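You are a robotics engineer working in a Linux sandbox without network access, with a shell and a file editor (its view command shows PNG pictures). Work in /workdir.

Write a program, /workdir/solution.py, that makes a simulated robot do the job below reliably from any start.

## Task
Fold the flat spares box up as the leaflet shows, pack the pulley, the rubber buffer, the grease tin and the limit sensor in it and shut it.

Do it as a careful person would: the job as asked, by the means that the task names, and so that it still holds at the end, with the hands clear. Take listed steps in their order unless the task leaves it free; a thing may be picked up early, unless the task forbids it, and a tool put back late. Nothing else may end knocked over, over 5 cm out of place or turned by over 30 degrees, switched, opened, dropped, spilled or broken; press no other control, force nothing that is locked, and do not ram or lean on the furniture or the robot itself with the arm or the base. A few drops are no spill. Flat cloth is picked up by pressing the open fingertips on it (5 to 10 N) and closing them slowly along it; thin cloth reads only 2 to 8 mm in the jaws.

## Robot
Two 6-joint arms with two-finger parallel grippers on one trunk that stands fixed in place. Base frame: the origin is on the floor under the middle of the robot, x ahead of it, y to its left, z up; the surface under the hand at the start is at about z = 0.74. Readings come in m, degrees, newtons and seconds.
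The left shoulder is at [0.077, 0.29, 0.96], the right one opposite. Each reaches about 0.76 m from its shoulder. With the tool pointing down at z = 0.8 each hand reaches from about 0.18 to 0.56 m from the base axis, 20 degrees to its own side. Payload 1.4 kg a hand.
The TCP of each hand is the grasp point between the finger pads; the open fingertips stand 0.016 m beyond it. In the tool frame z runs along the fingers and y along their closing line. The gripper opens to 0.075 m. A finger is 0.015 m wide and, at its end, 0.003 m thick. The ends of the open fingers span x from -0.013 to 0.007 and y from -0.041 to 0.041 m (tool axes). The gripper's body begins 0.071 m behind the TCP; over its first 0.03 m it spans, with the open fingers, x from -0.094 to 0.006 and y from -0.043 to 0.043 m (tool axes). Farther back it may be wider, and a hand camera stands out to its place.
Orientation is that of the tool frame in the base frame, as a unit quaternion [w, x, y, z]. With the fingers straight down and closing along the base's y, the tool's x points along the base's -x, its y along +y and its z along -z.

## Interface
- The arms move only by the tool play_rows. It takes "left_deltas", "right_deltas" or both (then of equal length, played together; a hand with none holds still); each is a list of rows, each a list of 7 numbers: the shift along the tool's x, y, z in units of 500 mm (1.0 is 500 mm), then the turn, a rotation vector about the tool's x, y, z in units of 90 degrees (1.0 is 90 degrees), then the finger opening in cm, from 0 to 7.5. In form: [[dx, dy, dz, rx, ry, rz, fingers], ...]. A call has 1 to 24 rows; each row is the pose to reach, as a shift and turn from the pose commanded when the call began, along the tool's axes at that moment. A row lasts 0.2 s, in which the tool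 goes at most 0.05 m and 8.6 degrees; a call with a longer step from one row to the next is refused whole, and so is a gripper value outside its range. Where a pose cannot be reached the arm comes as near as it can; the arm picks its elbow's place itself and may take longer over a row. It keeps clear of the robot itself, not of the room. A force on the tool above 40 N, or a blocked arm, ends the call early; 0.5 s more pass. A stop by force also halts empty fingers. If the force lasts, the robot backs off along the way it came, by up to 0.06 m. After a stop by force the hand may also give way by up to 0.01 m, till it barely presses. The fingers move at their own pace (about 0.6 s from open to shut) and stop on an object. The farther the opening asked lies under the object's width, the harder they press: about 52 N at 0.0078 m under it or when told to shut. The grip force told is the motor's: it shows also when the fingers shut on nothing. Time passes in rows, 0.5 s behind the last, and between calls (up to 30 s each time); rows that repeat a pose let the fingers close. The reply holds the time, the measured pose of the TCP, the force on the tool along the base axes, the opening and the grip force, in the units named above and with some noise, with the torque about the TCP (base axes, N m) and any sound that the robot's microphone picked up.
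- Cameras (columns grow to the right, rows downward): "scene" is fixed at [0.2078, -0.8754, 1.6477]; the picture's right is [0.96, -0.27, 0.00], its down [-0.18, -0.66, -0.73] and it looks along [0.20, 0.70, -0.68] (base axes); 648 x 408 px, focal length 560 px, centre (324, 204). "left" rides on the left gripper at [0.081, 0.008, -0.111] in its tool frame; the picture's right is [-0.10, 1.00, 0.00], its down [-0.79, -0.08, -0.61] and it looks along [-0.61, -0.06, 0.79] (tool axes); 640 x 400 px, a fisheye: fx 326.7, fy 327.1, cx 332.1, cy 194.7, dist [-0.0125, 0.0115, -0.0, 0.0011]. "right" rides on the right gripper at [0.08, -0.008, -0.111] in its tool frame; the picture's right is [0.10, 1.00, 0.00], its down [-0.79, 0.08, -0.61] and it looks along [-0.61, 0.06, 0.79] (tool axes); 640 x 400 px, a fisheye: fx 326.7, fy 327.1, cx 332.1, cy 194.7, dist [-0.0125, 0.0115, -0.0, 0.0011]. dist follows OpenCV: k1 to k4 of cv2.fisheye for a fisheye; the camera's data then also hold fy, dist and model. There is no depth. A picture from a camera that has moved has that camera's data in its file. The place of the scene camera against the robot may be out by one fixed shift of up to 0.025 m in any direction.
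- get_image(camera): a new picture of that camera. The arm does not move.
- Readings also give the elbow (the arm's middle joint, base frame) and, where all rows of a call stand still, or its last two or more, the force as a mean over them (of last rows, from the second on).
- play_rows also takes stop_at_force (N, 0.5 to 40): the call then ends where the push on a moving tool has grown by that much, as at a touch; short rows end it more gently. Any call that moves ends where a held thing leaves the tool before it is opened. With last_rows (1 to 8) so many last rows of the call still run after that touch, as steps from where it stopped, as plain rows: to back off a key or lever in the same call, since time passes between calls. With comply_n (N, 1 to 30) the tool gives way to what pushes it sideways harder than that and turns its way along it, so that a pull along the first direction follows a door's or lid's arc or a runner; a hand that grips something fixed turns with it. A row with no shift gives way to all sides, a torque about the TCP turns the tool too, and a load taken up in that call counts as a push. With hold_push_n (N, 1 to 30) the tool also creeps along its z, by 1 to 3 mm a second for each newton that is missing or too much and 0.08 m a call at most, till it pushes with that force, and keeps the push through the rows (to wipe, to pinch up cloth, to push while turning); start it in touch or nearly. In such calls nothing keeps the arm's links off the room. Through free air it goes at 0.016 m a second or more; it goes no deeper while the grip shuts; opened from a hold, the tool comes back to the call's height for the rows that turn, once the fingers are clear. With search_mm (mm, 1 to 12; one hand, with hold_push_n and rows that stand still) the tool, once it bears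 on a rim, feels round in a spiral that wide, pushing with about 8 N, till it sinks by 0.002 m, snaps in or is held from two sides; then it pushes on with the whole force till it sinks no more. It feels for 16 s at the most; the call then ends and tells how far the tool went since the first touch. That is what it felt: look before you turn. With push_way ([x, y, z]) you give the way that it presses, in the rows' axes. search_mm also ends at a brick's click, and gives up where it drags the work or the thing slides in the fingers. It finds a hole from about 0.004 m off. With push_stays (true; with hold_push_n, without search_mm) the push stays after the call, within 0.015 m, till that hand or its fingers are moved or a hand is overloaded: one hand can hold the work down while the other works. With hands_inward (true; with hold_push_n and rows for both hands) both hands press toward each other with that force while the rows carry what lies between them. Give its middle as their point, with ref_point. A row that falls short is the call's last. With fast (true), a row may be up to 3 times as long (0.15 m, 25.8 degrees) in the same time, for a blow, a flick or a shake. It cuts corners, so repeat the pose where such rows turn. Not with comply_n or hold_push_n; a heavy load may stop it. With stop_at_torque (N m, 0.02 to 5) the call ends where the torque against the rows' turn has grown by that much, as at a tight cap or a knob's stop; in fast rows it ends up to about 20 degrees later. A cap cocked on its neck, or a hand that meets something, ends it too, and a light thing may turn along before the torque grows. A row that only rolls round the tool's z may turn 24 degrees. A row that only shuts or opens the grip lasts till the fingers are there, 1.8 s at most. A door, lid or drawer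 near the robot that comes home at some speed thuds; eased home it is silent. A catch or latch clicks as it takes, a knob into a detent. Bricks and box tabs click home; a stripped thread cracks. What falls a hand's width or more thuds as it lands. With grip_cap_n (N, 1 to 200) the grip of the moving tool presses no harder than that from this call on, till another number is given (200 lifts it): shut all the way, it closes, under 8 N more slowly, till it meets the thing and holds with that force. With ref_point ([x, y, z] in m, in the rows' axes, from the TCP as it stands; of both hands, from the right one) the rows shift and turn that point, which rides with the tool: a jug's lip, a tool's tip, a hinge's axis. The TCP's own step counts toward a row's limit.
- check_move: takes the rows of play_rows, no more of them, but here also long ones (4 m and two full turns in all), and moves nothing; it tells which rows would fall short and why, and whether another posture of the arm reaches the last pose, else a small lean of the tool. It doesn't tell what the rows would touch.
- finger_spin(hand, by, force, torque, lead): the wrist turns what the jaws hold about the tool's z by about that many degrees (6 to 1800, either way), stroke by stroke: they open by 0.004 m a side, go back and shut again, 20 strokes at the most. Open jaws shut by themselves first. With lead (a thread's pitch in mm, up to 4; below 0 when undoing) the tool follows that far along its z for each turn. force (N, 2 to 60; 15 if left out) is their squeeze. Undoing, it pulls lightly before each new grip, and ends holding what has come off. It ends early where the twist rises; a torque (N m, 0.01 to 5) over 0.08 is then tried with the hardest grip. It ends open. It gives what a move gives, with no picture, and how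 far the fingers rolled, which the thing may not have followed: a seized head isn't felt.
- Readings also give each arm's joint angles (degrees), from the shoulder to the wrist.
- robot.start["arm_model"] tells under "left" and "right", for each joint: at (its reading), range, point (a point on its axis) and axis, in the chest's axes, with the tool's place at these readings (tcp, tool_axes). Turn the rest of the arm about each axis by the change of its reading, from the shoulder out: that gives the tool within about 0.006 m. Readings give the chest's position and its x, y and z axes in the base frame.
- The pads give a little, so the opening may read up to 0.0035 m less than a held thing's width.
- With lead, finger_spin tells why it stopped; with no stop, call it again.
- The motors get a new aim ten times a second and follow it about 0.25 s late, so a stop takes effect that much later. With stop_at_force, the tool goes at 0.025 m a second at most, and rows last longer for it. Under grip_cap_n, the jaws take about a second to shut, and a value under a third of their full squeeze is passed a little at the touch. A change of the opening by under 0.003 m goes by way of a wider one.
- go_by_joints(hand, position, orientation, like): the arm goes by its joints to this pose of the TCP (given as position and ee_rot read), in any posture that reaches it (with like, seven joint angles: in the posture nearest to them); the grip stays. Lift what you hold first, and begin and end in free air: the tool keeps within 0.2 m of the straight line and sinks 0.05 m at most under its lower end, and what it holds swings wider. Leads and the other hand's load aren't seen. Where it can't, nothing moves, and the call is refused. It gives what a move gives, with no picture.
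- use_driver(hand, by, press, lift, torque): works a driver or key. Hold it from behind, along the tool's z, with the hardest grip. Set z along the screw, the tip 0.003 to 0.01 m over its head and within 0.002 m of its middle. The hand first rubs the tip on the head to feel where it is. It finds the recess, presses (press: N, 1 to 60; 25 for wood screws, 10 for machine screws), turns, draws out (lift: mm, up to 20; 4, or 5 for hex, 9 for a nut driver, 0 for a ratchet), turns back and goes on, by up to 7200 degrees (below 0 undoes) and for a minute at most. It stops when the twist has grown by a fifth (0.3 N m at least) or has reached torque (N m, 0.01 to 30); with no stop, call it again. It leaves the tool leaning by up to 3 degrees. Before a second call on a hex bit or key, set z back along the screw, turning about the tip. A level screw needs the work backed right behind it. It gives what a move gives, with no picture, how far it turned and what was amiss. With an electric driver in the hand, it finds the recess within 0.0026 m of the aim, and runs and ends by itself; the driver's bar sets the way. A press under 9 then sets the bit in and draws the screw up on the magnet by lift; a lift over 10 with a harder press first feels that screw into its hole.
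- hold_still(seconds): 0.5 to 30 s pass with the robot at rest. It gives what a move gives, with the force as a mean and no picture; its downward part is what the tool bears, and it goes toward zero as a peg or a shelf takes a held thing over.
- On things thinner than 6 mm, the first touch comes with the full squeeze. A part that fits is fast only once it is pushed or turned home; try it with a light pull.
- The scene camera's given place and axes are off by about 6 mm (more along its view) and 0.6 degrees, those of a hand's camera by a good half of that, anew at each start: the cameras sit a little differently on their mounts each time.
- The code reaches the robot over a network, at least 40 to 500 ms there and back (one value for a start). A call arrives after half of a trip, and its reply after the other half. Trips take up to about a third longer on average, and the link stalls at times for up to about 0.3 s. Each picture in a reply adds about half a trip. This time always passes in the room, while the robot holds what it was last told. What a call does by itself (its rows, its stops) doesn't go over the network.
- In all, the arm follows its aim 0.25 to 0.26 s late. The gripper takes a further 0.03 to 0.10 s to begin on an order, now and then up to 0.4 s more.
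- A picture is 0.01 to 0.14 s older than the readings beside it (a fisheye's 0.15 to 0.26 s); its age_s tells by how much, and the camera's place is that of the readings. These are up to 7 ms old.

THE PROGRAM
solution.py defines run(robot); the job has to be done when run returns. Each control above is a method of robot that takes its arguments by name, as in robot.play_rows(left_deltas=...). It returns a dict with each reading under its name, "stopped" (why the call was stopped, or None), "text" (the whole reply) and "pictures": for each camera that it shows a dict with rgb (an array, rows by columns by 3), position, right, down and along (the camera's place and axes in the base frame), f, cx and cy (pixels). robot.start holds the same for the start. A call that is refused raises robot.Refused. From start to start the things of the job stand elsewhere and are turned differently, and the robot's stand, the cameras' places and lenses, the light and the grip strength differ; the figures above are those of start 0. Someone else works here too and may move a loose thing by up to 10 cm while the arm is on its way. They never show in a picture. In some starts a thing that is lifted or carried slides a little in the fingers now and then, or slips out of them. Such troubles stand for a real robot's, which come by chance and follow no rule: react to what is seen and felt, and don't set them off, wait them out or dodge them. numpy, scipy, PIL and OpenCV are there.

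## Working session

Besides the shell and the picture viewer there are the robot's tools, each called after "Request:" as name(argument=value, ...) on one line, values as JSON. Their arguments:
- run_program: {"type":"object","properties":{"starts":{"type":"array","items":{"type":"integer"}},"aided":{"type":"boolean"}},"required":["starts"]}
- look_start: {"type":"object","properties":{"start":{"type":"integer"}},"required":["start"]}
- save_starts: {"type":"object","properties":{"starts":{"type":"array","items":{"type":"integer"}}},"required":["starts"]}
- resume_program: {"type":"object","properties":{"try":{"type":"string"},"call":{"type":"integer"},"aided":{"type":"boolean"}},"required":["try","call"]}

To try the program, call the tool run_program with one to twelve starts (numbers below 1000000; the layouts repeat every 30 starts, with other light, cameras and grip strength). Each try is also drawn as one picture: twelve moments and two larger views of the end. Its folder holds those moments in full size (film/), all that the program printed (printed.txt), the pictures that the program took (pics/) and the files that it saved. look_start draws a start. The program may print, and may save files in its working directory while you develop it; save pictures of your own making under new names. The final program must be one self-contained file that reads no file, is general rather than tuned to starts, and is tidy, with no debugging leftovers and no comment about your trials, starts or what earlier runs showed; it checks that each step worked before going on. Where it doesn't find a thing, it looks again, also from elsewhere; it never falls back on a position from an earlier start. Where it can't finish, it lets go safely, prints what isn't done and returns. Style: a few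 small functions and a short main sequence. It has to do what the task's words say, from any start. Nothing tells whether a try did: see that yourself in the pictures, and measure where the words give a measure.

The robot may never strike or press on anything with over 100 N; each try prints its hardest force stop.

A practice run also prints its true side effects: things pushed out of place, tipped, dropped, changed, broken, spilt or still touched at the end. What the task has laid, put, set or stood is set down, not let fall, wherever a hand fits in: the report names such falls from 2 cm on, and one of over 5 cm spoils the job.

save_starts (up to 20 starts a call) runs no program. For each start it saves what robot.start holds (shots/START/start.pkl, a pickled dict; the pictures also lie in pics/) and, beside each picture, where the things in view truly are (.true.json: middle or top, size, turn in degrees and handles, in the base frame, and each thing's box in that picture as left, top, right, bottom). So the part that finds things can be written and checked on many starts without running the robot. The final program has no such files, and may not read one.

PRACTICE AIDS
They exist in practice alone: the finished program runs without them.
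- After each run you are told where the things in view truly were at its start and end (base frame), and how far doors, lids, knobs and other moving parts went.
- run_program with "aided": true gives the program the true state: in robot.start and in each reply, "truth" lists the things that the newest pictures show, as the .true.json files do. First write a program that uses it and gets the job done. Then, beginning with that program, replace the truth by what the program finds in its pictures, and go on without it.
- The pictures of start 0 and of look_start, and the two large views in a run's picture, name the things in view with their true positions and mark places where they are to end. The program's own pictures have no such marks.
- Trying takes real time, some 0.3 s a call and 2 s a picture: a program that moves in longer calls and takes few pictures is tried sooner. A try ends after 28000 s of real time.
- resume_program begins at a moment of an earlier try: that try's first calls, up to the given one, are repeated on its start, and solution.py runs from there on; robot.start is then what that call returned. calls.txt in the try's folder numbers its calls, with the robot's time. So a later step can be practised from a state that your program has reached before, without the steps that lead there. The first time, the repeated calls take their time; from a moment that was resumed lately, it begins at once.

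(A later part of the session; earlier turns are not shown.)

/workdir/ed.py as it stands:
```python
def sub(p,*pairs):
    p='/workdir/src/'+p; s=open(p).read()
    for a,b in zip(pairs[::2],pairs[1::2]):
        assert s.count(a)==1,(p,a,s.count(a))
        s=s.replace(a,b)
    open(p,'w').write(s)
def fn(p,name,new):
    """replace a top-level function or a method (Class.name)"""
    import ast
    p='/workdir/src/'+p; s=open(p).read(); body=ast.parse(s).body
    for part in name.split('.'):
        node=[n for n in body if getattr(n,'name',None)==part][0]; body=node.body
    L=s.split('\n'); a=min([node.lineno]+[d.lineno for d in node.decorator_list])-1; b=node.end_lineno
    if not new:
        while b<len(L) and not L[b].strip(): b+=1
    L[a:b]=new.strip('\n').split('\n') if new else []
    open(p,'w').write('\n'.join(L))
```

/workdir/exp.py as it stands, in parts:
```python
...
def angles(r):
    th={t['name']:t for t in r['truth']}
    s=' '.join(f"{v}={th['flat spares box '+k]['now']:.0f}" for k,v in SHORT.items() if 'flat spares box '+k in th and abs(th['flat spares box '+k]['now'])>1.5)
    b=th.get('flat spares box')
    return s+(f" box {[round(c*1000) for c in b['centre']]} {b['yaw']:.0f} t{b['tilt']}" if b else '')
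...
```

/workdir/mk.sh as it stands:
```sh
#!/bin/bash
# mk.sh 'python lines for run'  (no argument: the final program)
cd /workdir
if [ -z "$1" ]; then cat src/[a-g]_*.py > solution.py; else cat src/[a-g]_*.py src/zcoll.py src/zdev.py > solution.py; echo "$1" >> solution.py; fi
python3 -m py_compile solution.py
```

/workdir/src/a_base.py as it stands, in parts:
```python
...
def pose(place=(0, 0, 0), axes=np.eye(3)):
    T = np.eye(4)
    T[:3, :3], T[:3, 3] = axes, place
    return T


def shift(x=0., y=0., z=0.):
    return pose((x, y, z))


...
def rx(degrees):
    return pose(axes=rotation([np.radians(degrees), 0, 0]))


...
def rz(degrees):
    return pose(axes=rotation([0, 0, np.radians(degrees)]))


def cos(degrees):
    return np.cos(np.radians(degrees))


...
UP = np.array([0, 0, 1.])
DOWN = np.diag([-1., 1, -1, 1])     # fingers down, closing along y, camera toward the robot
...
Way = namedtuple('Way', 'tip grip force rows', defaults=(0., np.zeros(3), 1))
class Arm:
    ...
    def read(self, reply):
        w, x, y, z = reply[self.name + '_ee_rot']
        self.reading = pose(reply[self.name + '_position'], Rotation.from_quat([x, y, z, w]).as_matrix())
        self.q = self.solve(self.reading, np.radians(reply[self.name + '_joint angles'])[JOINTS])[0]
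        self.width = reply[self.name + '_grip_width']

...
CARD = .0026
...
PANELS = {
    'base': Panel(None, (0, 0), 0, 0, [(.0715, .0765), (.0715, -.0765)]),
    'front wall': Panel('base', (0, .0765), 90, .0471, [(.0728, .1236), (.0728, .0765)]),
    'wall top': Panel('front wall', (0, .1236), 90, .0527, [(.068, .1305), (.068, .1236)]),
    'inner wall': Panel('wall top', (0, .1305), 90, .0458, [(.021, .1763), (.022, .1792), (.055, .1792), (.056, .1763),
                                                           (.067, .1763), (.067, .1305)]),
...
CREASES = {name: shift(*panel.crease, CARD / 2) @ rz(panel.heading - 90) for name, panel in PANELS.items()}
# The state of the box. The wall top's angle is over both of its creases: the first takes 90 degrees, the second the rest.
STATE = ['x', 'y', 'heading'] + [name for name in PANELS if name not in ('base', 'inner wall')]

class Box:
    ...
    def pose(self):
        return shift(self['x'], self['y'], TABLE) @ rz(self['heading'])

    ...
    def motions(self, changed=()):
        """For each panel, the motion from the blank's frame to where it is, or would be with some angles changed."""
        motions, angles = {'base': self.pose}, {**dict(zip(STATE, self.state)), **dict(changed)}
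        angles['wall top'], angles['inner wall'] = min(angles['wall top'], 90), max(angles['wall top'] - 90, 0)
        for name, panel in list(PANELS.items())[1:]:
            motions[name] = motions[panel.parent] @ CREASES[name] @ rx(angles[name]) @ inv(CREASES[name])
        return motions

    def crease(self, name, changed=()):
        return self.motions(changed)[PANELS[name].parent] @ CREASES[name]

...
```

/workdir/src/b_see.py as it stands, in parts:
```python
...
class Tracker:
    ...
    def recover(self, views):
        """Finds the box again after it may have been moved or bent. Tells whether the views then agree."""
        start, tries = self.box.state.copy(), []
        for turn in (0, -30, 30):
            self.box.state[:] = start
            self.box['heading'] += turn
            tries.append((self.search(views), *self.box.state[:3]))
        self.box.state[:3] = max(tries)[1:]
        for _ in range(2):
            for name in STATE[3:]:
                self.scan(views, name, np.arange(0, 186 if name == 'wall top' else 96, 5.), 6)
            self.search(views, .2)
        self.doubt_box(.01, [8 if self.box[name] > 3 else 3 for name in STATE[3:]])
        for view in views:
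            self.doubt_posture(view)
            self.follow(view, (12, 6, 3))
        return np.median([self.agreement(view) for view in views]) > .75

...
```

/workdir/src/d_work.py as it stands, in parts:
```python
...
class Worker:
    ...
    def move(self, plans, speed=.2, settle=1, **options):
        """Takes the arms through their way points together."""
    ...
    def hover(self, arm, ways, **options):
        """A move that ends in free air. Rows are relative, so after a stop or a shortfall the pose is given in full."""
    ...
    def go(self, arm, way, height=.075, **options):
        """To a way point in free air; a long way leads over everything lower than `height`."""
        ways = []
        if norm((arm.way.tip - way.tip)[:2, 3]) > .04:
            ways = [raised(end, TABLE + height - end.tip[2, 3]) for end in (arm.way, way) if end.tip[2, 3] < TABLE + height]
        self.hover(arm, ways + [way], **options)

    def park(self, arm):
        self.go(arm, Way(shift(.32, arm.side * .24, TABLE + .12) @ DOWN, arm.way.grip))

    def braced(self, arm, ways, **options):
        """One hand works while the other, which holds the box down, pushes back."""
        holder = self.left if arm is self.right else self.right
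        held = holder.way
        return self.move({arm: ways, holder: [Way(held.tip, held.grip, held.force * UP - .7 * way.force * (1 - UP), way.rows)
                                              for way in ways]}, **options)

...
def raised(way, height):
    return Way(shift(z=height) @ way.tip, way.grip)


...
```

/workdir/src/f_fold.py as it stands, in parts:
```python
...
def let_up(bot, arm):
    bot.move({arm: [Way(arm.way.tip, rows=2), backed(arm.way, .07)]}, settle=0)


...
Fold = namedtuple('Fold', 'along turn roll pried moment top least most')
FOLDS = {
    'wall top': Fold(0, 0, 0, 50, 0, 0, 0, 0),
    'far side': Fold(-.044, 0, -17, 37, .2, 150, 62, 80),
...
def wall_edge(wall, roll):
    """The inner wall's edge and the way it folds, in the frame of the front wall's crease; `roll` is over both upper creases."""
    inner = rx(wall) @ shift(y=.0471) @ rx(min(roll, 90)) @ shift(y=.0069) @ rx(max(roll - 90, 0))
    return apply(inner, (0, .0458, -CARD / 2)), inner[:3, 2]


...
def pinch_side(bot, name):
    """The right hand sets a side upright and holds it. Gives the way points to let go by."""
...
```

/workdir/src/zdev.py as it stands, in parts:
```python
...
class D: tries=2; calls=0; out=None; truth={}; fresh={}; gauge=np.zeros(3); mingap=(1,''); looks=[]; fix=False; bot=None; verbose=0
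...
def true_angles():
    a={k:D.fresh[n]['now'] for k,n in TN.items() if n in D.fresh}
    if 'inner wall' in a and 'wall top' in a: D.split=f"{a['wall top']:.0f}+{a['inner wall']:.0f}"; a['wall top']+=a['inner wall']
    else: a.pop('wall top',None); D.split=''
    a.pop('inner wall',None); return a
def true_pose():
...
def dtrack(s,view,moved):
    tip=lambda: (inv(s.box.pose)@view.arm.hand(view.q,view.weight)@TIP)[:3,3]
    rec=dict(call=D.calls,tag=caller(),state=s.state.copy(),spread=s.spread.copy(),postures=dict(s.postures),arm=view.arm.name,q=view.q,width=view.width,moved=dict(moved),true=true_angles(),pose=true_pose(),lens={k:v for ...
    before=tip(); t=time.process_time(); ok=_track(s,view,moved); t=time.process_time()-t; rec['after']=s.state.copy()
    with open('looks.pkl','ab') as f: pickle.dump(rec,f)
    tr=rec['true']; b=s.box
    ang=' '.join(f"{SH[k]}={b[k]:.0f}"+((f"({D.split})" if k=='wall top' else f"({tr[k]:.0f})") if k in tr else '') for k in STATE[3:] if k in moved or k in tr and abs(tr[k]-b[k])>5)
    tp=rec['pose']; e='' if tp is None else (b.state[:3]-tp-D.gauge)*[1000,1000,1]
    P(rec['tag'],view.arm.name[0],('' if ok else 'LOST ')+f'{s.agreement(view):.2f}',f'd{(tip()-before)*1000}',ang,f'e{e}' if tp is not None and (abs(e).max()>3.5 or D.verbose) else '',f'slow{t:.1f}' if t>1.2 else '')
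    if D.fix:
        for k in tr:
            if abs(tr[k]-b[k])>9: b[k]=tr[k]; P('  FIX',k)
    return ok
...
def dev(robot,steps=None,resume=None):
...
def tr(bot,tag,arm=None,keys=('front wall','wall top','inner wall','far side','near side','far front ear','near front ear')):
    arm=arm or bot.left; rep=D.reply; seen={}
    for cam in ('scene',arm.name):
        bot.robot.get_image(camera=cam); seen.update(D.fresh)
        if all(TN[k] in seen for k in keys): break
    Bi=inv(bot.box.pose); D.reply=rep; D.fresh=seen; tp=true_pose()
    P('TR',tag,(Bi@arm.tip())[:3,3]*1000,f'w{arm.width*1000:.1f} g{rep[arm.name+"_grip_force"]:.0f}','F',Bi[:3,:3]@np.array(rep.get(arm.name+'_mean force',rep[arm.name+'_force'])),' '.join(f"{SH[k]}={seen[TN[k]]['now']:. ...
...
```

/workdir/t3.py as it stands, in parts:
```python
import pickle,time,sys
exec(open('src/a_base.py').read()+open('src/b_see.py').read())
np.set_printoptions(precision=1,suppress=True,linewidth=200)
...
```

Request:
run_program(starts=[26,17,10,7], aided=true)

```text
start 26: the program ran to its end; ended at 271 s after 161 calls; force stops 0; side effects: spares box front is still touched; spares box roll is still touched; spares box inner is still touched; spares box back is still touched; spares box lid is still touched; spares box flap is still touched; picture: runs/062_start26/film.png
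truly, at the start (base frame, m): flat spares box middle [0.351, 0.028, 0.741], turned 170.0 degrees; pulley middle [0.55, 0.185, 0.749], turned 179.0 degrees; flat spares box inside top [0.351, 0.027, 0.743], turned 170.0 degrees; rubber buffer middle [0.567, -0.119, 0.749], turned -114.0 degrees; grease tin middle [0.558, 0.03, 0.749], turned -34.0 degrees; limit sensor middle [0.595, 0.126, 0.748], turned 98.0 degrees; flat spares box back wall middle [0.333, -0.07, 0.741], turned to -0.0 degrees (shut 90.0, open 0.0); flat spares box lid middle [0.316, -0.164, 0.741], turned to 0.0 degrees (shut 90.0, open 0.0); flat spares box right lid wing middle [0.232, -0.152, 0.741], turned to 0.0 degrees (shut 90.0, open 0.0); flat spares box right back ear middle [0.24, -0.053, 0.741], turned to 0.0 degrees (shut 90.0, open 0.0); flat spares box left lid wing middle [0.399, -0.182, 0.741], turned to 0.0 degrees (shut 90.0, open 0.0); flat spares box left back ear middle [0.427, -0.086, 0.741], turned to 0.0 degrees (shut 90.0, open 0.0); flat spares box inner wall middle [0.378, 0.18, 0.741], turned to 0.0 degrees (shut 90.0, open 0.0); flat spares box wall top middle [0.373, 0.154, 0.741], turned to -0.0 degrees (shut 90.0, open 0.0); flat spares box right front ear middle [0.276, 0.146, 0.741], turned to -0.0 degrees (shut 90.0, open 0.0); flat spares box lid flap middle [0.3, -0.253, 0.741], turned to 0.0 degrees (shut 90.0, open 0.0)
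truly, at the end (base frame, m): flat spares box middle [0.293, 0.215, 0.825], turned 136.0 degrees; pulley middle [0.55, 0.185, 0.749], turned 179.0 degrees; flat spares box inside top [0.292, 0.213, 0.826], turned 136.0 degrees; rubber buffer middle [0.567, -0.119, 0.749], turned -114.0 degrees; grease tin middle [0.558, 0.03, 0.749], turned -34.0 degrees; limit sensor middle [0.595, 0.126, 0.748], turned 98.0 degrees; flat spares box inner wall middle [0.34, 0.252, 0.864], turned to 124.6 degrees (shut 90.0, open 0.0); flat spares box wall top middle [0.348, 0.255, 0.884], turned to 33.2 degrees (shut 90.0, open 0.0); flat spares box front wall middle [0.348, 0.263, 0.859], turned to 89.8 degrees (shut 90.0, open 0.0); flat spares box right front ear middle [0.315, 0.29, 0.867], turned to 89.6 degrees (shut 90.0, open 0.0); flat spares box left front ear middle [0.377, 0.231, 0.851], turned to 89.6 degrees (shut 90.0, open 0.0); flat spares box right side middle [0.243, 0.258, 0.861], turned to 87.9 degrees (shut 90.0, open 0.0); flat spares box left side middle [0.346, 0.16, 0.834], turned to 87.9 degrees (shut 90.0, open 0.0); flat spares box right back ear middle [0.196, 0.182, 0.845], turned to 55.0 degrees (shut 90.0, open 0.0); flat spares box left back ear middle [0.271, 0.12, 0.828], turned to 71.8 degrees (shut 90.0, open 0.0); flat spares box back wall middle [0.225, 0.15, 0.799], turned to -31.5 degrees (shut 90.0, open 0.0)
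truly, parts that move: flat spares box back wall turns from 90 (shut) to 0 (open) degrees: -0 at the start, -31.5 to 7.7 on the way, -31.5 at the end; flat spares box lid turns from 90 (shut) to 0 (open) degrees: 0 at the start, -0.7 to 0.1 on the way, -0.7 at the end; flat spares box right lid wing turns from 90 (shut) to 0 (open) degrees: 0 at the start, 0 to 0.4 on the way, 0.3 at the end; flat spares box right back ear turns from 90 (shut) to 0 (open) degrees: 0 at the start, -17.7 to 137 on the way, 55 at the end; flat spares box left lid wing turns from 90 (shut) to 0 (open) degrees: 0 at the start, 0 to 0.4 on the way, 0.3 at the end; flat spares box left back ear turns from 90 (shut) to 0 (open) degrees: 0 at the start, -15.2 to 141.4 on the way, 71.8 at the end; flat spares box inner wall turns from 90 (shut) to 0 (open) degrees: 0 at the start, 0 to 125.3 on the way, 124.6 at the end; flat spares box wall top turns from 90 (shut) to 0 (open) degrees: -0 at the start, -0.3 to 58.6 on the way, 33.2 at the end

start 17: the program ran to its end; ended at 271 s after 170 calls; force stops 0; side effects: none; picture: runs/062_start17/film.png
truly, at the start (base frame, m): flat spares box middle [0.336, 0.01, 0.741], turned 165.0 degrees; pulley middle [0.525, 0.163, 0.749], turned 140.0 degrees; flat spares box inside top [0.336, 0.008, 0.743], turned 165.0 degrees; rubber buffer middle [0.537, 0.037, 0.749], turned 161.0 degrees; grease tin middle [0.576, -0.073, 0.749], turned -169.0 degrees; limit sensor middle [0.563, -0.137, 0.748], turned 100.0 degrees; flat spares box left lid wing middle [0.365, -0.204, 0.741], turned to 0.0 degrees (shut 90.0, open 0.0); flat spares box right front ear middle [0.272, 0.134, 0.741], turned to -0.0 degrees (shut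 90.0, open 0.0); flat spares box front wall middle [0.363, 0.107, 0.741], turned to -0.0 degrees (shut 90.0, open 0.0); flat spares box wall top middle [0.37, 0.133, 0.741], turned to -0.0 degrees (shut 90.0, open 0.0); flat spares box lid middle [0.284, -0.178, 0.741], turned to 0.0 degrees (shut 90.0, open 0.0); flat spares box inner wall middle [0.377, 0.158, 0.741], turned to 0.0 degrees (shut 90.0, open 0.0); flat spares box left back ear middle [0.401, -0.111, 0.741], turned to 0.0 degrees (shut 90.0, open 0.0); flat spares box right side middle [0.245, 0.035, 0.741], turned to -0.0 degrees (shut 90.0, open 0.0); flat spares box back wall middle [0.31, -0.087, 0.741], turned to -0.0 degrees (shut 90.0, open 0.0); flat spares box lid flap middle [0.26, -0.265, 0.741], turned to 0.0 degrees (shut 90.0, open 0.0)
truly, at the end (base frame, m): flat spares box middle [0.362, -0.058, 0.742], turned 176.0 degrees; pulley middle [0.525, 0.163, 0.749], turned 140.0 degrees; flat spares box inside top [0.362, -0.06, 0.743], turned 176.0 degrees; rubber buffer middle [0.537, 0.037, 0.749], turned 161.0 degrees; grease tin middle [0.576, -0.073, 0.749], turned -169.0 degrees; limit sensor middle [0.563, -0.137, 0.748], turned 100.0 degrees; flat spares box lid middle [0.347, -0.253, 0.741], turned to 0.0 degrees (shut 90.0, open 0.0); flat spares box right back ear middle [0.304, -0.136, 0.769], turned to 69.6 degrees (shut 90.0, open 0.0); flat spares box right lid wing middle [0.262, -0.249, 0.742], turned to 0.3 degrees (shut 90.0, open 0.0); white guide roller middle [0.375, 0.29, 0.746], turned -90.0 degrees; orange bridge bar middle [0.3, 0.33, 0.744], turned 0.0 degrees; flat spares box back wall middle [0.355, -0.158, 0.742], turned to -0.1 degrees (shut 90.0, open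 0.0); flat spares box left back ear middle [0.406, -0.141, 0.769], turned to 76.0 degrees (shut 90.0, open 0.0); flat spares box lid flap middle [0.34, -0.343, 0.742], turned to 0.5 degrees (shut 90.0, open 0.0); flat spares box left lid wing middle [0.432, -0.262, 0.742], turned to 0.2 degrees (shut 90.0, open 0.0); brass spacer middle [0.375, 0.365, 0.746], turned -90.0 degrees
truly, parts that move: flat spares box left lid wing turns from 90 (shut) to 0 (open) degrees: 0 at the start, 0 to 0.3 on the way, 0.2 at the end; flat spares box right front ear turns from 90 (shut) to 0 (open) degrees: -0 at the start, -19.3 to 136.7 on the way, 70.5 at the end; flat spares box front wall turns from 90 (shut) to 0 (open) degrees: -0 at the start, -0.1 to 68.4 on the way, 10.6 at the end; flat spares box wall top turns from 90 (shut) to 0 (open) degrees: -0 at the start, -0.5 to 71.8 on the way, 24.7 at the end; flat spares box lid turns from 90 (shut) to 0 (open) degrees: 0 at the start, -0.7 to 0.1 on the way, 0 at the end; flat spares box inner wall turns from 90 (shut) to 0 (open) degrees: 0 at the start, -0.3 to 86.9 on the way, 33.4 at the end; flat spares box left back ear turns from 90 (shut) to 0 (open) degrees: 0 at the start, -13.8 to 147 on the way, 76 at the end; flat spares box right side turns from 90 (shut) to 0 (open) degrees: -0 at the start, -0 to 143.8 on the way, 78.8 at the end

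start 10: the program ran to its end; ended at 281 s after 166 calls; force stops 0; side effects: spares box front is still touched; spares box inner is still touched; picture: runs/062_start10/film.png
truly, at the start (base frame, m): flat spares box middle [0.342, 0.135, 0.741], turned -168.0 degrees; pulley middle [0.595, 0.299, 0.749], turned -13.0 degrees; flat spares box inside top [0.342, 0.133, 0.743], turned -168.0 degrees; rubber buffer middle [0.538, 0.063, 0.749], turned 164.0 degrees; grease tin middle [0.586, -0.035, 0.749], turned -167.0 degrees; limit sensor middle [0.593, -0.138, 0.748], turned -88.0 degrees; orange t-shirt middle [0.46, -0.608, 0.766], its own corners (two of the hem, then the upper outer ends) [[0.405, -0.631, 0.746], [0.43, -0.584, 0.742], [0.469, -0.642, 0.741], [0.458, -0.462, 0.747]], the middle of its top edge [0.499, -0.57, 0.742], 20% lying open; flat spares box front wall middle [0.32, 0.233, 0.741], turned to -0.0 degrees (shut 90.0, open 0.0); flat spares box wall top middle [0.314, 0.259, 0.741], turned to -0.0 degrees (shut 90.0, open 0.0); flat spares box inner wall middle [0.309, 0.285, 0.741], turned to 0.0 degrees (shut 90.0, open 0.0); flat spares box left front ear middle [0.413, 0.255, 0.741], turned to -0.0 degrees (shut 90.0, open 0.0); flat spares box right front ear middle [0.227, 0.214, 0.741], turned to -0.0 degrees (shut 90.0, open 0.0); flat spares box left side middle [0.435, 0.155, 0.741], turned to -0.0 degrees (shut 90.0, open 0.0); flat spares box right side middle [0.249, 0.114, 0.741], turned to -0.0 degrees (shut 90.0, open 0.0); white guide roller middle [0.375, 0.39, 0.746], turned -90.0 degrees; flat spares box back wall middle [0.363, 0.037, 0.741], turned to -0.0 degrees (shut 90.0, open 0.0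)
truly, at the end (base frame, m): flat spares box middle [0.318, 0.185, 0.821], turned 179.0 degrees; pulley middle [0.595, 0.299, 0.749], turned -13.0 degrees; flat spares box inside top [0.318, 0.183, 0.822], turned 179.0 degrees; rubber buffer middle [0.538, 0.063, 0.749], turned 164.0 degrees; grease tin middle [0.586, -0.035, 0.749], turned -167.0 degrees; limit sensor middle [0.593, -0.138, 0.748], turned -88.0 degrees; flat spares box inner wall middle [0.318, 0.235, 0.869], turned to 108.6 degrees (shut 90.0, open 0.0); flat spares box wall top middle [0.318, 0.243, 0.89], turned to 43.1 degrees (shut 90.0, open 0.0); flat spares box front wall middle [0.318, 0.252, 0.865], turned to 88.4 degrees (shut 90.0, open 0.0); flat spares box right front ear middle [0.275, 0.249, 0.865], turned to 89.4 degrees (shut 90.0, open 0.0); flat spares box left front ear middle [0.362, 0.248, 0.865], turned to 89.4 degrees (shut 90.0, open 0.0); flat spares box right side middle [0.245, 0.179, 0.844], turned to 87.3 degrees (shut 90.0, open 0.0); flat spares box left side middle [0.39, 0.177, 0.844], turned to 87.3 degrees (shut 90.0, open 0.0); flat spares box left back ear middle [0.364, 0.1, 0.822], turned to 75.3 degrees (shut 90.0, open 0.0); flat spares box right back ear middle [0.265, 0.093, 0.82], turned to 54.1 degrees (shut 90.0, open 0.0); flat spares box back wall middle [0.317, 0.088, 0.793], turned to 0.8 degrees (shut 90.0, open 0.0)
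truly, parts that move: flat spares box front wall turns from 90 (shut) to 0 (open) degrees: -0 at the start, -0.1 to 90.9 on the way, 88.4 at the end; flat spares box wall top turns from 90 (shut) to 0 (open) degrees: -0 at the start, -0 to 59.4 on the way, 43.1 at the end; flat spares box inner wall turns from 90 (shut) to 0 (open) degrees: 0 at the start, 0 to 125 on the way, 108.6 at the end; flat spares box left front ear turns from 90 (shut) to 0 (open) degrees: -0 at the start, -9.3 to 139.6 on the way, 89.4 at the end; flat spares box right front ear turns from 90 (shut) to 0 (open) degrees: -0 at the start, -20.3 to 136 on the way, 89.4 at the end; flat spares box left side turns from 90 (shut) to 0 (open) degrees: -0 at the start, -0 to 139.1 on the way, 87.3 at the end; flat spares box right side turns from 90 (shut) to 0 (open) degrees: -0 at the start, -0 to 144 on the way, 87.3 at the end; flat spares box back wall turns from 90 (shut) to 0 (open) degrees: -0 at the start, -12.7 to 7.5 on the way, 0.8 at the end

start 7: the program ran to its end; ended at 315 s after 159 calls; force stops 0; side effects: none; picture: runs/062_start7/film.png
truly, at the start (base frame, m): flat spares box middle [0.352, 0.1, 0.741], turned 174.0 degrees; pulley middle [0.607, 0.163, 0.749], turned -166.0 degrees; flat spares box inside top [0.352, 0.099, 0.743], turned 174.0 degrees; rubber buffer middle [0.526, 0.173, 0.749], turned -25.0 degrees; grease tin middle [0.549, -0.06, 0.749], turned 99.0 degrees; limit sensor middle [0.546, -0.153, 0.748], turned -179.0 degrees; flat spares box front wall middle [0.362, 0.2, 0.741], turned to -0.0 degrees (shut 90.0, open 0.0); flat spares box wall top middle [0.365, 0.227, 0.741], turned to -0.0 degrees (shut 90.0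, open 0.0); flat spares box inner wall middle [0.367, 0.253, 0.741], turned to 0.0 degrees (shut 90.0, open 0.0); flat spares box left front ear middle [0.457, 0.193, 0.741], turned to -0.0 degrees (shut 90.0, open 0.0); flat spares box right front ear middle [0.268, 0.212, 0.741], turned to -0.0 degrees (shut 90.0, open 0.0); flat spares box left side middle [0.446, 0.091, 0.741], turned to -0.0 degrees (shut 90.0, open 0.0); flat spares box right side middle [0.257, 0.11, 0.741], turned to -0.0 degrees (shut 90.0, open 0.0); white guide roller middle [0.375, 0.39, 0.746], turned -90.0 degrees; white guide roller middle [0.45, 0.39, 0.746], turned -90.0 degrees; flat spares box back wall middle [0.342, 0.0, 0.741], turned to -0.0 degrees (shut 90.0, open 0.0)
truly, at the end (base frame, m): flat spares box middle [0.35, 0.029, 0.742], turned 178.0 degrees; pulley middle [0.607, 0.163, 0.749], turned -166.0 degrees; flat spares box inside top [0.35, 0.027, 0.743], turned 178.0 degrees; rubber buffer middle [0.526, 0.173, 0.749], turned -25.0 degrees; grease tin middle [0.549, -0.06, 0.749], turned 99.0 degrees; limit sensor middle [0.546, -0.153, 0.748], turned -179.0 degrees; flat spares box lid flap middle [0.34, -0.257, 0.742], turned to 0.5 degrees (shut 90.0, open 0.0); flat spares box lid middle [0.343, -0.166, 0.741], turned to 0.0 degrees (shut 90.0, open 0.0); flat spares box right lid wing middle [0.258, -0.166, 0.742], turned to 0.4 degrees (shut 90.0, open 0.0); flat spares box wall top middle [0.352, 0.102, 0.789], turned to 90.3 degrees (shut 90.0, open 0.0); flat spares box right front ear middle [0.31, 0.104, 0.765], turned to 89.6 degrees (shut 90.0, open 0.0); flat spares box front wall middle [0.352, 0.105, 0.765], turned to 89.4 degrees (shut 90.0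, open 0.0); flat spares box inner wall middle [0.352, 0.098, 0.765], turned to 88.9 degrees (shut 90.0, open 0.0); flat spares box left lid wing middle [0.428, -0.172, 0.742], turned to 0.3 degrees (shut 90.0, open 0.0); flat spares box left front ear middle [0.395, 0.101, 0.765], turned to 89.6 degrees (shut 90.0, open 0.0); white guide roller middle [0.375, 0.39, 0.746], turned -90.0 degrees
truly, parts that move: flat spares box front wall turns from 90 (shut) to 0 (open) degrees: -0 at the start, -0.3 to 93.2 on the way, 89.4 at the end; flat spares box wall top turns from 90 (shut) to 0 (open) degrees: -0 at the start, -0 to 98.2 on the way, 90.3 at the end; flat spares box inner wall turns from 90 (shut) to 0 (open) degrees: 0 at the start, -0.1 to 105.6 on the way, 88.9 at the end; flat spares box left front ear turns from 90 (shut) to 0 (open) degrees: -0 at the start, -18.3 to 139.7 on the way, 89.6 at the end; flat spares box right front ear turns from 90 (shut) to 0 (open) degrees: -0 at the start, -8.7 to 135.4 on the way, 89.6 at the end; flat spares box left side turns from 90 (shut) to 0 (open) degrees: -0 at the start, -0 to 143.4 on the way, 89.2 at the end; flat spares box right side turns from 90 (shut) to 0 (open) degrees: -0 at the start, -0 to 139.1 on the way, 89.5 at the end; flat spares box back wall turns from 90 (shut) to 0 (open) degrees: -0 at the start, -0.1 to 0.5 on the way, 0.1 at the end
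```

```bash
cd /workdir && ./show.sh 62 'push_ear|resync|TR (far|near|rest|seat6|seat14)' | sed 's/ FS=[0-9]* NS=[0-9]* FFE=[0-9]* NFE=[0-9]*//g' | cut -c1-1900
```

```text
== 062_start10
12 == SAVE survey [349 136 13] cpu 4
34 pry top=14(0+16) x3.2 h1.0 gap-1 N17; 49 pry FS=11(10) x5.9 h1.8 gap1 N17; 58 sweep FS=78(79); 67 pry NS=10(9) x8.4 h1.0 gap0 N17; 76 sweep NS=81(81) NFE=1(-8) NBE=-0(-8); 77 == SAVE fold_sides [356 33 1] cpu 8
88 FIX near side; 106 == SAVE fold_ears [357 35 1] cpu 11
108 raise_front_wall top=16(0+16); 112 raise_front_wall front=20(27) top=53(6+41); 112 == SAVE raise_front_wall [358 37 1] cpu 12
115 TR up [-3 81 61] w55.0 g0 F [-5 4 2] front=70 top=12 inner=68 [-2 2 1]; 117 TR over [-3 55 47] w45.4 g3 F [-4 1 8] front=91 top=12 inner=74 [-2 2 1]; 129 TR 120 [-1 57 30] w39.5 g1 F [-4 3 8] front=90 top=16 inner=103 [-1 3 1]; 130 ! roll_inner_wall stopped in row 3 (left hand): the held thing left the tool; the commanded pose is now the measured one; 132 TR 135 [-1 60 23] w34.4 g2 F [-4 3 6] front=90 top=19 inner=115 [-1 2 1]; 134 TR a19 [-1 64 20] w25.2 g12 F [-3 1 10] front=90 top=32 inner=119 [-1 2 1]; 135 ! roll_inner_wall stopped in row 1 (left hand): the held thing left the tool; the commanded pose is now the measured one; 138 TR a11 [0 66 10] w23.7 g2 F [0 -2 4] front=90 top=32 inner=125 [-1 2 1]; 140 TR a4 [1 65 1] w23.7 g2 F [4 -3 7] front=90 top=32 inner=125 [-1 3 1]; 144 TR pinch [2 74 3] w8.6 g25 F [1 -1 -2] front=91 top=57 inner=122 [0 4 1]; 146 TR off [-1 66 80] w30.4 g3 F [4 -2 -2] front=88 top=34 inner=113 [-1 8 1]; 156 TR seat22 [46 41 48] w15.3 g57 F [21 -2 18] front=91 top=59 inner=120 [-6 6 -61]; 158 TR end [43 38 105] w15.3 g58 F [10 -4 0] front=90 top=55 inner=121 [-10 6 -62]; 158 == SAVE roll_inner_wall [358 37 1] cpu 13
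158 DONE; 161 ! let_go stopped in row 9 (left hand): the held thing left the tool; the commanded pose is now the measured one
== 062_start17
12 == SAVE survey [338 1 -17] cpu 4
19 drag_blank 0.96 d[-14 3 -1]  ; 34 pry top=14(-0+19) x-2.3 h1.0 gap-2 N17; 49 pry FS=8(9) x3.5 h1.8 gap1 N17; 58 sweep FS=79(80); 67 pry NS=12(11) x8.8 h1.0 gap1 N17; 76 sweep NS=78(78) NFE=0(-7) NBE=-0(-7); 77 == SAVE fold_sides [360 30 -5] cpu 8
88 FIX near side; 103 FIX near side; 106 == SAVE fold_ears [360 31 -4] cpu 11
108 raise_front_wall top=16(-0+19) NFE=64(71); 112 raise_front_wall front=18(28) top=57(4+44) NFE=64(71); 112 FIX front wall; 112 FIX wall top; 112 == SAVE raise_front_wall [363 30 -5] cpu 12
115 TR up [-2 80 62] w54.6 g0 F [-4 2 3] front=68 top=10 inner=75 [-3 -1 -0]; 117 TR over [-2 98 34] w45.9 g5 F [-1 13 9] front=24 top=12 inner=77 [-3 -1 -0]; 128 ! roll_inner_wall stopped in row 7 (left hand): the held thing left the tool; the commanded pose is now the measured one; 130 TR 120 [2 70 26] w40.6 g2 F [-3 7 4] front=10 top=8 inner=64 [6 -42 -1]; 132 TR 135 [2 65 23] w33.9 g1 F [-5 4 2] front=29 top=5 inner=50 [6 -42 -1]; 134 TR a19 [-1 65 19] w28.0 g1 F [0 1 3] front=36 top=5 inner=46 [5 -43 -1]; 136 TR a11 [-4 66 15] w28.3 g3 F [-5 6 16] front=32 top=8 inner=48 [5 -43 -1]; 138 TR a4 [-5 68 12] w29.1 g7 F [-3 6 26] front=28 top=12 inner=49 [5 -43 -1]; 142 TR pinch [-4 70 14] w17.4 g29 F [2 2 14] front=23 top=64 inner=24 [5 -43 -1]; 144 TR ease [-8 70 10] w23.8 g8 F [-6 7 8] front=15 top=54 inner=41 [6 -43 -1]; 146 TR pinch [-8 73 12] w15.1 g26 F [5 0 9] front=16 top=72 inner=20 [6 -43 -1]; 148 TR ease [-9 73 8] w21.0 g4 F [1 3 5] front=9 top=53 inner=41 [6 -44 -1]; 150 TR pinch [-7 79 7] w3.1 g51 F [4 -0 0] front=1 top=70 inner=24 [6 -45 -2]; 152 TR off [1 64 79] w30.2 g0 F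 [-0 1 -4] front=13 top=38 inner=38 [8 -59 -2]; 163 TR seat22 [-15 66 35] w0.0 g40 F [-3 3 3] front=0 top=13 inner=29 FFE=73 NFE=70 [0 -98 -0]; 166 TR end [-2 67 99] w0.0 g39 F [0 0 -4] front=11 top=25 inner=33 FFE=73 NFE=70 [1 -98 -1]; 166 == SAVE roll_inner_wall [363 30 -5] cpu 13
166 DONE
== 062_start26
12 == SAVE survey [355 21 -11] cpu 4
19 drag_blank 0.99 d[-9 0 -0]  ; 34 pry top=11(-0+15) x4.1 h1.0 gap-2 N17; 49 pry FS=10(10) x7.9 h1.8 gap1 N17; 58 sweep FS=79(79); 67 pry NS=11(10) x4.7 h1.0 gap0 N17; 75 sweep NS=80(80) NFE=0(-6) NBE=-0(-6); 76 == SAVE fold_sides [357 31 -2] cpu 8
87 FIX near side; 105 == SAVE fold_ears [357 32 -1] cpu 11
107 raise_front_wall top=14(-0+15); 111 raise_front_wall front=22(27) top=53(8+40); 111 == SAVE raise_front_wall [359 34 -2] cpu 12
114 TR up [-3 81 61] w54.8 g0 F [-7 2 2] front=72 top=15 inner=64 [-2 -3 -0]; 116 TR over [-2 54 48] w45.5 g4 F [-3 1 10] front=92 top=15 inner=68 [-2 -3 -0]; 127 ! roll_inner_wall stopped in row 7 (left hand): the held thing left the tool; the commanded pose is now the measured one; 129 TR 120 [0 58 28] w38.0 g1 F [-3 0 6] front=89 top=18 inner=106 [-0 -3 -0]; 130 ! roll_inner_wall stopped in row 3 (left hand): the held thing left the tool; the commanded pose is now the measured one; 132 TR 135 [-0 59 23] w31.6 g5 F [-5 1 3] front=90 top=18 inner=118 [-0 -4 -0]; 133 ! roll_inner_wall stopped in row 3 (left hand): the held thing left the tool; the commanded pose is now the measured one; 135 TR a19 [-0 64 18] w24.4 g1 F [-5 2 3] front=90 top=30 inner=124 [-0 -4 -0]; 137 TR a11 [-0 64 8] w23.8 g2 F [1 -2 4] front=90 top=32 inner=125 [-0 -3 -0]; 139 TR a4 [-0 65 2] w23.8 g2 F [0 -1 7] front=90 top=32 inner=125 [-0 -3 -0]; 143 TR pinch [2 72 4] w9.6 g25 F [-3 1 -1] front=91 top=56 inner=123 [2 -2 -0]; 145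 TR off [1 64 79] w30.2 g4 F [0 1 -4] front=88 top=38 inner=111 [2 2 -0]; 155 TR seat22 [38 44 45] w19.1 g45 F [17 0 15] front=91 top=59 inner=121 [-13 -3 -63]; 157 TR end [25 41 102] w18.6 g43 F [5 -6 -1] front=90 top=52 inner=122 [-27 -4 -64]; 157 == SAVE roll_inner_wall [359 34 -2] cpu 13
157 DONE
== 062_start7
12 == SAVE survey [357 99 -6] cpu 4
34 pry top=12(5+10) x1.5 h1.0 gap-1 N17; 47 pry FS=12(12) x7.9 h1.0 gap1 N17; 56 sweep FS=81(82) FFE=-0(-7) FBE=-0(-7); 58 lift_edge FBE=-0(-7) NS=2(0); 66 pry FBE=-0(-7) NS=12(11) x4.0 h1.0 gap1 N13; 75 sweep FBE=-0(-7) NS=74(73); 76 == SAVE fold_sides [354 30 -1] cpu 8
105 == SAVE fold_ears [354 30 -1] cpu 11
107 raise_front_wall top=13(5+10) NBE=74(69); 111 raise_front_wall front=22(25) top=50(34+13) NBE=74(69); 111 == SAVE raise_front_wall [356 29 -1] cpu 12
114 TR up [-2 83 61] w54.8 g0 F [-7 3 4] front=74 top=53 inner=20 [-5 1 0]; 116 TR over [-1 57 47] w45.3 g2 F [-5 2 9] front=93 top=55 inner=24 [-5 2 0]; 128 TR 120 [-0 61 26] w40.0 g1 F [-5 1 4] front=90 top=97 inner=26 [-4 1 0]; 130 TR 135 [-1 61 24] w33.8 g1 F [-5 4 6] front=90 top=98 inner=34 [-4 1 0]; 132 TR a19 [-1 65 19] w26.8 g3 F [-5 2 6] front=90 top=98 inner=48 [-4 1 0]; 133 ! roll_inner_wall stopped in row 3 (left hand): the held thing left the tool; the commanded pose is now the measured one; 135 TR a11 [-0 65 11] w28.1 g2 F [-5 3 6] front=90 top=98 inner=56 [-4 1 0]; 137 TR a4 [1 66 4] w28.1 g2 F [-1 -1 5] front=90 top=98 inner=58 [-4 1 0]; 141 TR pinch [2 73 5] w8.6 g36 F [5 -3 -3] front=90 top=75 inner=106 [-3 1 -1]; 143 TR off [4 62 82] w29.5 g0 F [-0 -0 -4] front=90 top=78 inner=101 [-1 -1 -1]; 148 ! roll_inner_wall heard: click, click; 153 TR seat22 [-8 71 47] w0.0 g40 F [-0 0 26] front=90 top=90 inner=89 [-1 -1 -1]; 155 TR end [-2 69 100] w0.0 g40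 F [2 -2 -3] front=89 top=90 inner=89 [-1 -1 -1]; 155 == SAVE roll_inner_wall [356 29 -1] cpu 12
155 DONE
```

```bash
cd /workdir && grep "TR seat\|click" runs/062_start7/out.txt | cut -c1-150; python3 - <<'E'
from ed import *
sub('a_base.py',"90, .0527, [(.068","90, .0069, [(.068",
'''# The state of the box. The wall top's angle is over both of its creases: the first takes 90 degrees, the second the rest.
STATE = ['x', 'y', 'heading'] + [name for name in PANELS if name not in ('base', 'inner wall')]''',
'''# The state of the box. The inner wall's angle is its roll over both creases of the narrow wall top.
STATE = ['x', 'y', 'heading'] + [name for name in PANELS if name not in ('base', 'wall top')]


def split_roll(roll):
    """The angles of those two creases. The one that is bent first takes most, up to its stop, till the tabs are home."""
    top = np.interp(roll, [0, 143, 170, 178], [0, 20, 47, 89])
    return top, roll - top''',
"min(angles['wall top'], 90), max(angles['wall top'] - 90, 0)","split_roll(angles['inner wall'])")
sub('b_see.py',"186 if name == 'wall top'","186 if name == 'inner wall'")
s=open('src/f_fold.py').read()
s=s.replace("    'wall top': Fold(0, 0, 0, 50, 0, 0, 0, 0),","    'inner wall': Fold(0, 0, 0, 52, 0, 0, 0, 0),").replace("'wall top'","'inner wall'")
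s=s.replace("""    inner = rx(wall) @ shift(y=.0471) @ rx(min(roll, 90)) @ shift(y=.0069) @ rx(max(roll - 90, 0))
""","""    top, rest = split_roll(roll)
    inner = rx(wall) @ shift(y=.0471) @ rx(top) @ shift(y=.0069) @ rx(rest)
""")
open('src/f_fold.py','w').write(s)
sub('zdev.py','''a['wall top']+=a['inner wall']
    else: a.pop('wall top',None); D.split=''
    a.pop('inner wall',None); return a''','''a['inner wall']+=a['wall top']
    else: a.pop('inner wall',None); D.split=''
    a.pop('wall top',None); return a''',"if k=='wall top' else","if k=='inner wall' else")
E
cat > /tmp/x.py <<'E'
K=('front wall','wall top','inner wall')
def roll_inner_wall(bot):
    box, arm = bot.box, bot.left
    frame, start = box.crease('front wall'), (box['front wall'], box['inner wall'])
    def way(wall, roll, lean, opening=None, back=0., up=0., push=1., rows=1):
        (edge, onward), slope = wall_edge(wall, roll), wall + roll
        finger = edge - .013 * rx(max(slope, 75))[:3, 1] + (0, np.interp(slope, [120, 180], [.003, 0]) + back, up)
        opening = opening or (CARD / 2 - finger[1]) / cos(lean)
        force = onward * push * np.interp(slope, [50, 80, 120, 160, 200, 230], [0, 1.2, 1.5, 2.8, 2.8, 0])
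        return Way(frame @ pose(finger) @ rx(-lean) @ shift(y=opening / 2) @ DOWN, opening, frame[:3, :3] @ force, rows)
    def astride(opening, height, down=0, rows=2):
        return Way(frame @ shift(0, (CARD - opening) / 2, height - CARD / 2) @ DOWN, opening, -down*UP, rows=rows)
    bot.go(arm, way(*start, 25, .06, .025, .03, 0))
    bot.braced(arm, [way(*start, 25, .06, .015, 0, 0)] + [way(*angles, 25, .055) for angles in np.linspace(start, (80, 70), 5)], speed=.08); tr(bot,'up',keys=K)
    bot.braced(arm, [way(84, 80, 24, .05, push=1.4), way(88, 92, 22, .045, push=2, rows=2)], speed=.06); tr(bot,'over',keys=K)
    let_up(bot, bot.right)
    bot.move({bot.right: pinch_side(bot, 'far side')}, grip_cap_n=200)
    release = pinch_side(bot, 'near side'); tr(bot,'near')
    bot.move({arm: [way(90, roll, lean, rows=2) for roll, lean in ((100, 20), (110, 17), (122, 13),(135,7))]+[astride(.024,.02,3),astride(.022,.013,4),astride(.022,.013)]}, speed=.06); tr(bot,'astride',keys=K)
    bot.move({arm: [astride(.01, .013,0,3), astride(.01, .013)._replace(grip=0)]}, settle=2, grip_cap_n=25); tr(bot,'pinch',keys=K)
    for cap,F in ((12,24),(16,30)):
        bot.sounds=''
        bot.move({arm: [astride(.01, .011,F,5)._replace(grip=0),astride(.01, .005,F,4)._replace(grip=0)]}, settle=2, grip_cap_n=cap); tr(bot,'down',keys=K)
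        bot.move({arm: [astride(.01, .005,0,3)._replace(grip=0)]})
        if 'click' in bot.sounds: break
        bot.move({arm: [astride(.01, .005)._replace(grip=.013),astride(.01, .013)._replace(grip=.013)]}); tr(bot,'again',keys=K)
    bot.move({bot.right: release, arm: [astride(.011, .005)._replace(grip=.05), astride(.011, .08)._replace(grip=.05)]}, grip_cap_n=200); tr(bot,'off')
    bot.park(bot.right)
    if 'click' in bot.sounds: return
    top = Way(bot.box.pose @ shift(0, .07, .051) @ rz(-90) @ DOWN)
    bot.go(bot.left, raised(top, .025))
    for force in (6,14,22):
        bot.move({bot.left: [Way(top.tip, 0, -force * UP, 3)]}, speed=.06); tr(bot,f'seat{force}',keys=K)
    bot.hover(bot.left, [top._replace(rows=2), raised(top, .05)]); tr(bot,'end')
def run(robot): D.fix=True; D.tries=1; dev(robot,steps=[roll_inner_wall],resume=(62,'raise_front_wall'))
E
./mk.sh "$(cat /tmp/x.py)"
```

```text
148   ! roll_inner_wall heard: click, click
149 TR seat6 [-5 70 50] w0.0 g40 F [-3 3 12] front=90 top=82 inner=97 FS=89 NS=90 FFE=90 NFE=90 [-1 -1 -1]
151 TR seat14 [-6 69 49] w0.0 g39 F [-2 3 18] front=90 top=89 inner=90 FS=89 NS=90 FFE=90 NFE=90 [-1 -1 -1]
153 TR seat22 [-8 71 47] w0.0 g40 F [-0 0 26] front=90 top=90 inner=89 FS=89 NS=90 FFE=90 NFE=90 [-1 -1 -1]
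```

Request:
resume_program(try="062_start17", call=112, aided=true)

```text
start 17: the program ran to its end; ended at 264 s after 44 calls; force stops 0; side effects: none; picture: runs/063_start17/film.png
truly, at the start (base frame, m): flat spares box middle [0.336, 0.01, 0.741], turned 165.0 degrees; pulley middle [0.525, 0.163, 0.749], turned 140.0 degrees; flat spares box inside top [0.336, 0.008, 0.743], turned 165.0 degrees; rubber buffer middle [0.537, 0.037, 0.749], turned 161.0 degrees; grease tin middle [0.576, -0.073, 0.749], turned -169.0 degrees; limit sensor middle [0.563, -0.137, 0.748], turned 100.0 degrees; flat spares box left lid wing middle [0.365, -0.204, 0.741], turned to 0.0 degrees (shut 90.0, open 0.0); flat spares box right front ear middle [0.272, 0.134, 0.741], turned to -0.0 degrees (shut 90.0, open 0.0); flat spares box front wall middle [0.363, 0.107, 0.741], turned to -0.0 degrees (shut 90.0, open 0.0); flat spares box wall top middle [0.37, 0.133, 0.741], turned to -0.0 degrees (shut 90.0, open 0.0); flat spares box lid middle [0.284, -0.178, 0.741], turned to 0.0 degrees (shut 90.0, open 0.0); flat spares box inner wall middle [0.377, 0.158, 0.741], turned to 0.0 degrees (shut 90.0, open 0.0); flat spares box left back ear middle [0.401, -0.111, 0.741], turned to 0.0 degrees (shut 90.0, open 0.0); flat spares box right side middle [0.245, 0.035, 0.741], turned to -0.0 degrees (shut 90.0, open 0.0); flat spares box back wall middle [0.31, -0.087, 0.741], turned to -0.0 degrees (shut 90.0, open 0.0); flat spares box lid flap middle [0.26, -0.265, 0.741], turned to 0.0 degrees (shut 90.0, open 0.0)
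truly, at the end (base frame, m): flat spares box middle [0.362, -0.012, 0.742], turned 179.0 degrees; pulley middle [0.525, 0.163, 0.749], turned 140.0 degrees; flat spares box inside top [0.362, -0.013, 0.743], turned 179.0 degrees; rubber buffer middle [0.537, 0.037, 0.749], turned 161.0 degrees; grease tin middle [0.576, -0.073, 0.749], turned -169.0 degrees; limit sensor middle [0.563, -0.137, 0.748], turned 100.0 degrees; flat spares box lid middle [0.357, -0.207, 0.741], turned to 0.2 degrees (shut 90.0, open 0.0); flat spares box right lid wing middle [0.272, -0.208, 0.742], turned to 0.3 degrees (shut 90.0, open 0.0); white guide roller middle [0.375, 0.29, 0.746], turned -90.0 degrees; flat spares box lid flap middle [0.354, -0.297, 0.742], turned to 1.3 degrees (shut 90.0, open 0.0); orange bridge bar middle [0.3, 0.33, 0.744], turned 0.0 degrees; flat spares box right back ear middle [0.308, -0.093, 0.77], turned to 69.7 degrees (shut 90.0, open 0.0); flat spares box left lid wing middle [0.442, -0.212, 0.742], turned to 0.2 degrees (shut 90.0, open 0.0); flat spares box wall top middle [0.365, 0.104, 0.772], turned to 34.0 degrees (shut 90.0, open 0.0); flat spares box back wall middle [0.359, -0.112, 0.742], turned to -0.3 degrees (shut 90.0, open 0.0); brass spacer middle [0.375, 0.365, 0.746], turned -90.0 degrees
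truly, parts that move: flat spares box left lid wing turns from 90 (shut) to 0 (open) degrees: 0 at the start, 0 to 0.3 on the way, 0.2 at the end; flat spares box right front ear turns from 90 (shut) to 0 (open) degrees: -0 at the start, -19.3 to 136.7 on the way, 70.4 at the end; flat spares box front wall turns from 90 (shut) to 0 (open) degrees: -0 at the start, -0.1 to 90.6 on the way, 36 at the end; flat spares box wall top turns from 90 (shut) to 0 (open) degrees: -0 at the start, -0.5 to 61.2 on the way, 34 at the end; flat spares box lid turns from 90 (shut) to 0 (open) degrees: 0 at the start, -0.7 to 0.5 on the way, 0.2 at the end; flat spares box inner wall turns from 90 (shut) to 0 (open) degrees: 0 at the start, -0.3 to 121.8 on the way, 70 at the end; flat spares box left back ear turns from 90 (shut) to 0 (open) degrees: 0 at the start, -13.8 to 147 on the way, 76.1 at the end; flat spares box right side turns from 90 (shut) to 0 (open) degrees: -0 at the start, -0 to 143.8 on the way, 78.1 at the end
```

```bash
cd /workdir && cut -c1-170 runs/063*/out.txt
```

```text
115 TR up [-1 84 60] w54.6 g0 F [-1 3 3] front=71 top=10 inner=72 [-3 -1 -0]
117 TR over [-1 60 50] w45.1 g2 F [-5 -0 8] front=90 top=10 inner=74 [-3 -1 -0]
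126 TR near [1 67 45] w44.8 g0 F [-2 -0 4] front=84 top=12 inner=89 FS=82 NS=92 FFE=88 NFE=89 [0 0 1]
128 TR astride [-1 68 17] w22.7 g5 F [0 1 10] front=90 top=42 inner=118 [0 0 1]
130 TR pinch [1 74 13] w8.4 g30 F [-1 -0 -1] front=91 top=58 inner=122 [1 0 -0]
132 TR down [-4 77 4] w8.7 g31 F [3 -2 34] front=90 top=60 inner=119 [0 0 -0]
135 TR again [1 74 10] w12.9 g1 F [3 -2 -6] front=90 top=56 inner=118 [1 0 -0]
137 TR down [-4 77 -0] w8.7 g30 F [1 -0 34] front=90 top=61 inner=119 [1 0 -0]
140 TR again [2 74 11] w12.9 g1 F [1 -1 -5] front=90 top=56 inner=118 [2 1 -0]
142 TR off [1 74 79] w50.4 g0 F [-0 -1 -4] front=52 top=34 inner=70 FS=80 NS=78 FFE=79 NFE=78 [3 -11 -2]
146 TR seat6 [-2 76 58] w0.0 g39 F [0 -3 22] front=51 top=33 inner=74 [3 -11 -2]
148 TR seat14 [-7 71 43] w0.0 g39 F [-1 1 5] front=29 top=36 inner=79 [-1 -42 -1]
150 TR seat22 [-11 67 37] w0.0 g40 F [-0 2 5] front=20 top=37 inner=82 [0 -51 2]
152 TR end [-0 70 98] w0.0 g40 F [0 -0 -3] front=36 top=34 inner=70 FS=80 NS=78 FFE=73 NFE=70 [1 -52 2]
152 == SAVE roll_inner_wall [363 30 -5] cpu 1
152 DONE
```

```bash
cd /workdir && python3 - <<'E'
s=open('/tmp/x.py').read()
a=s.index("    bot.move({arm: [way(90, roll, lean, rows=2) for"); b=s.index("    bot.move({bot.right: release")
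s=s[:a]+'''    def rub(inside, height, lean, down, inward=0, rows=2):
        opening=inside/cos(lean)
        return Way(frame @ shift(0, CARD/2-inside, height - CARD / 2) @ rx(-lean) @ shift(y=opening/2) @ DOWN, opening, frame[:3,:3]@(0,-inward,-down), rows)
    bot.move({arm:[rub(.030,.058,24,3),rub(.019,.057,24,4)]},speed=.06); tr(bot,'shift',keys=K)
    for w in ([rub(.019,.05,20,7,3)],[rub(.019,.043,15,8,2)],[rub(.019,.035,9,8,0)],[rub(.022,.02,3,6)],[rub(.027,.004,0,5),rub(.027,.004,0,0)]):
        bot.move({arm:w},speed=.06); tr(bot,'rub',keys=K)
    bot.move({arm: [astride(.011, .004,0,3), astride(.011, .004)._replace(grip=0)]}, settle=2, grip_cap_n=30); tr(bot,'pinch',keys=K)
    bot.sounds=''
'''+s[b:]
open('/tmp/x.py','w').write(s)
E
./mk.sh "$(cat /tmp/x.py)"
```

```text
(no output)
```

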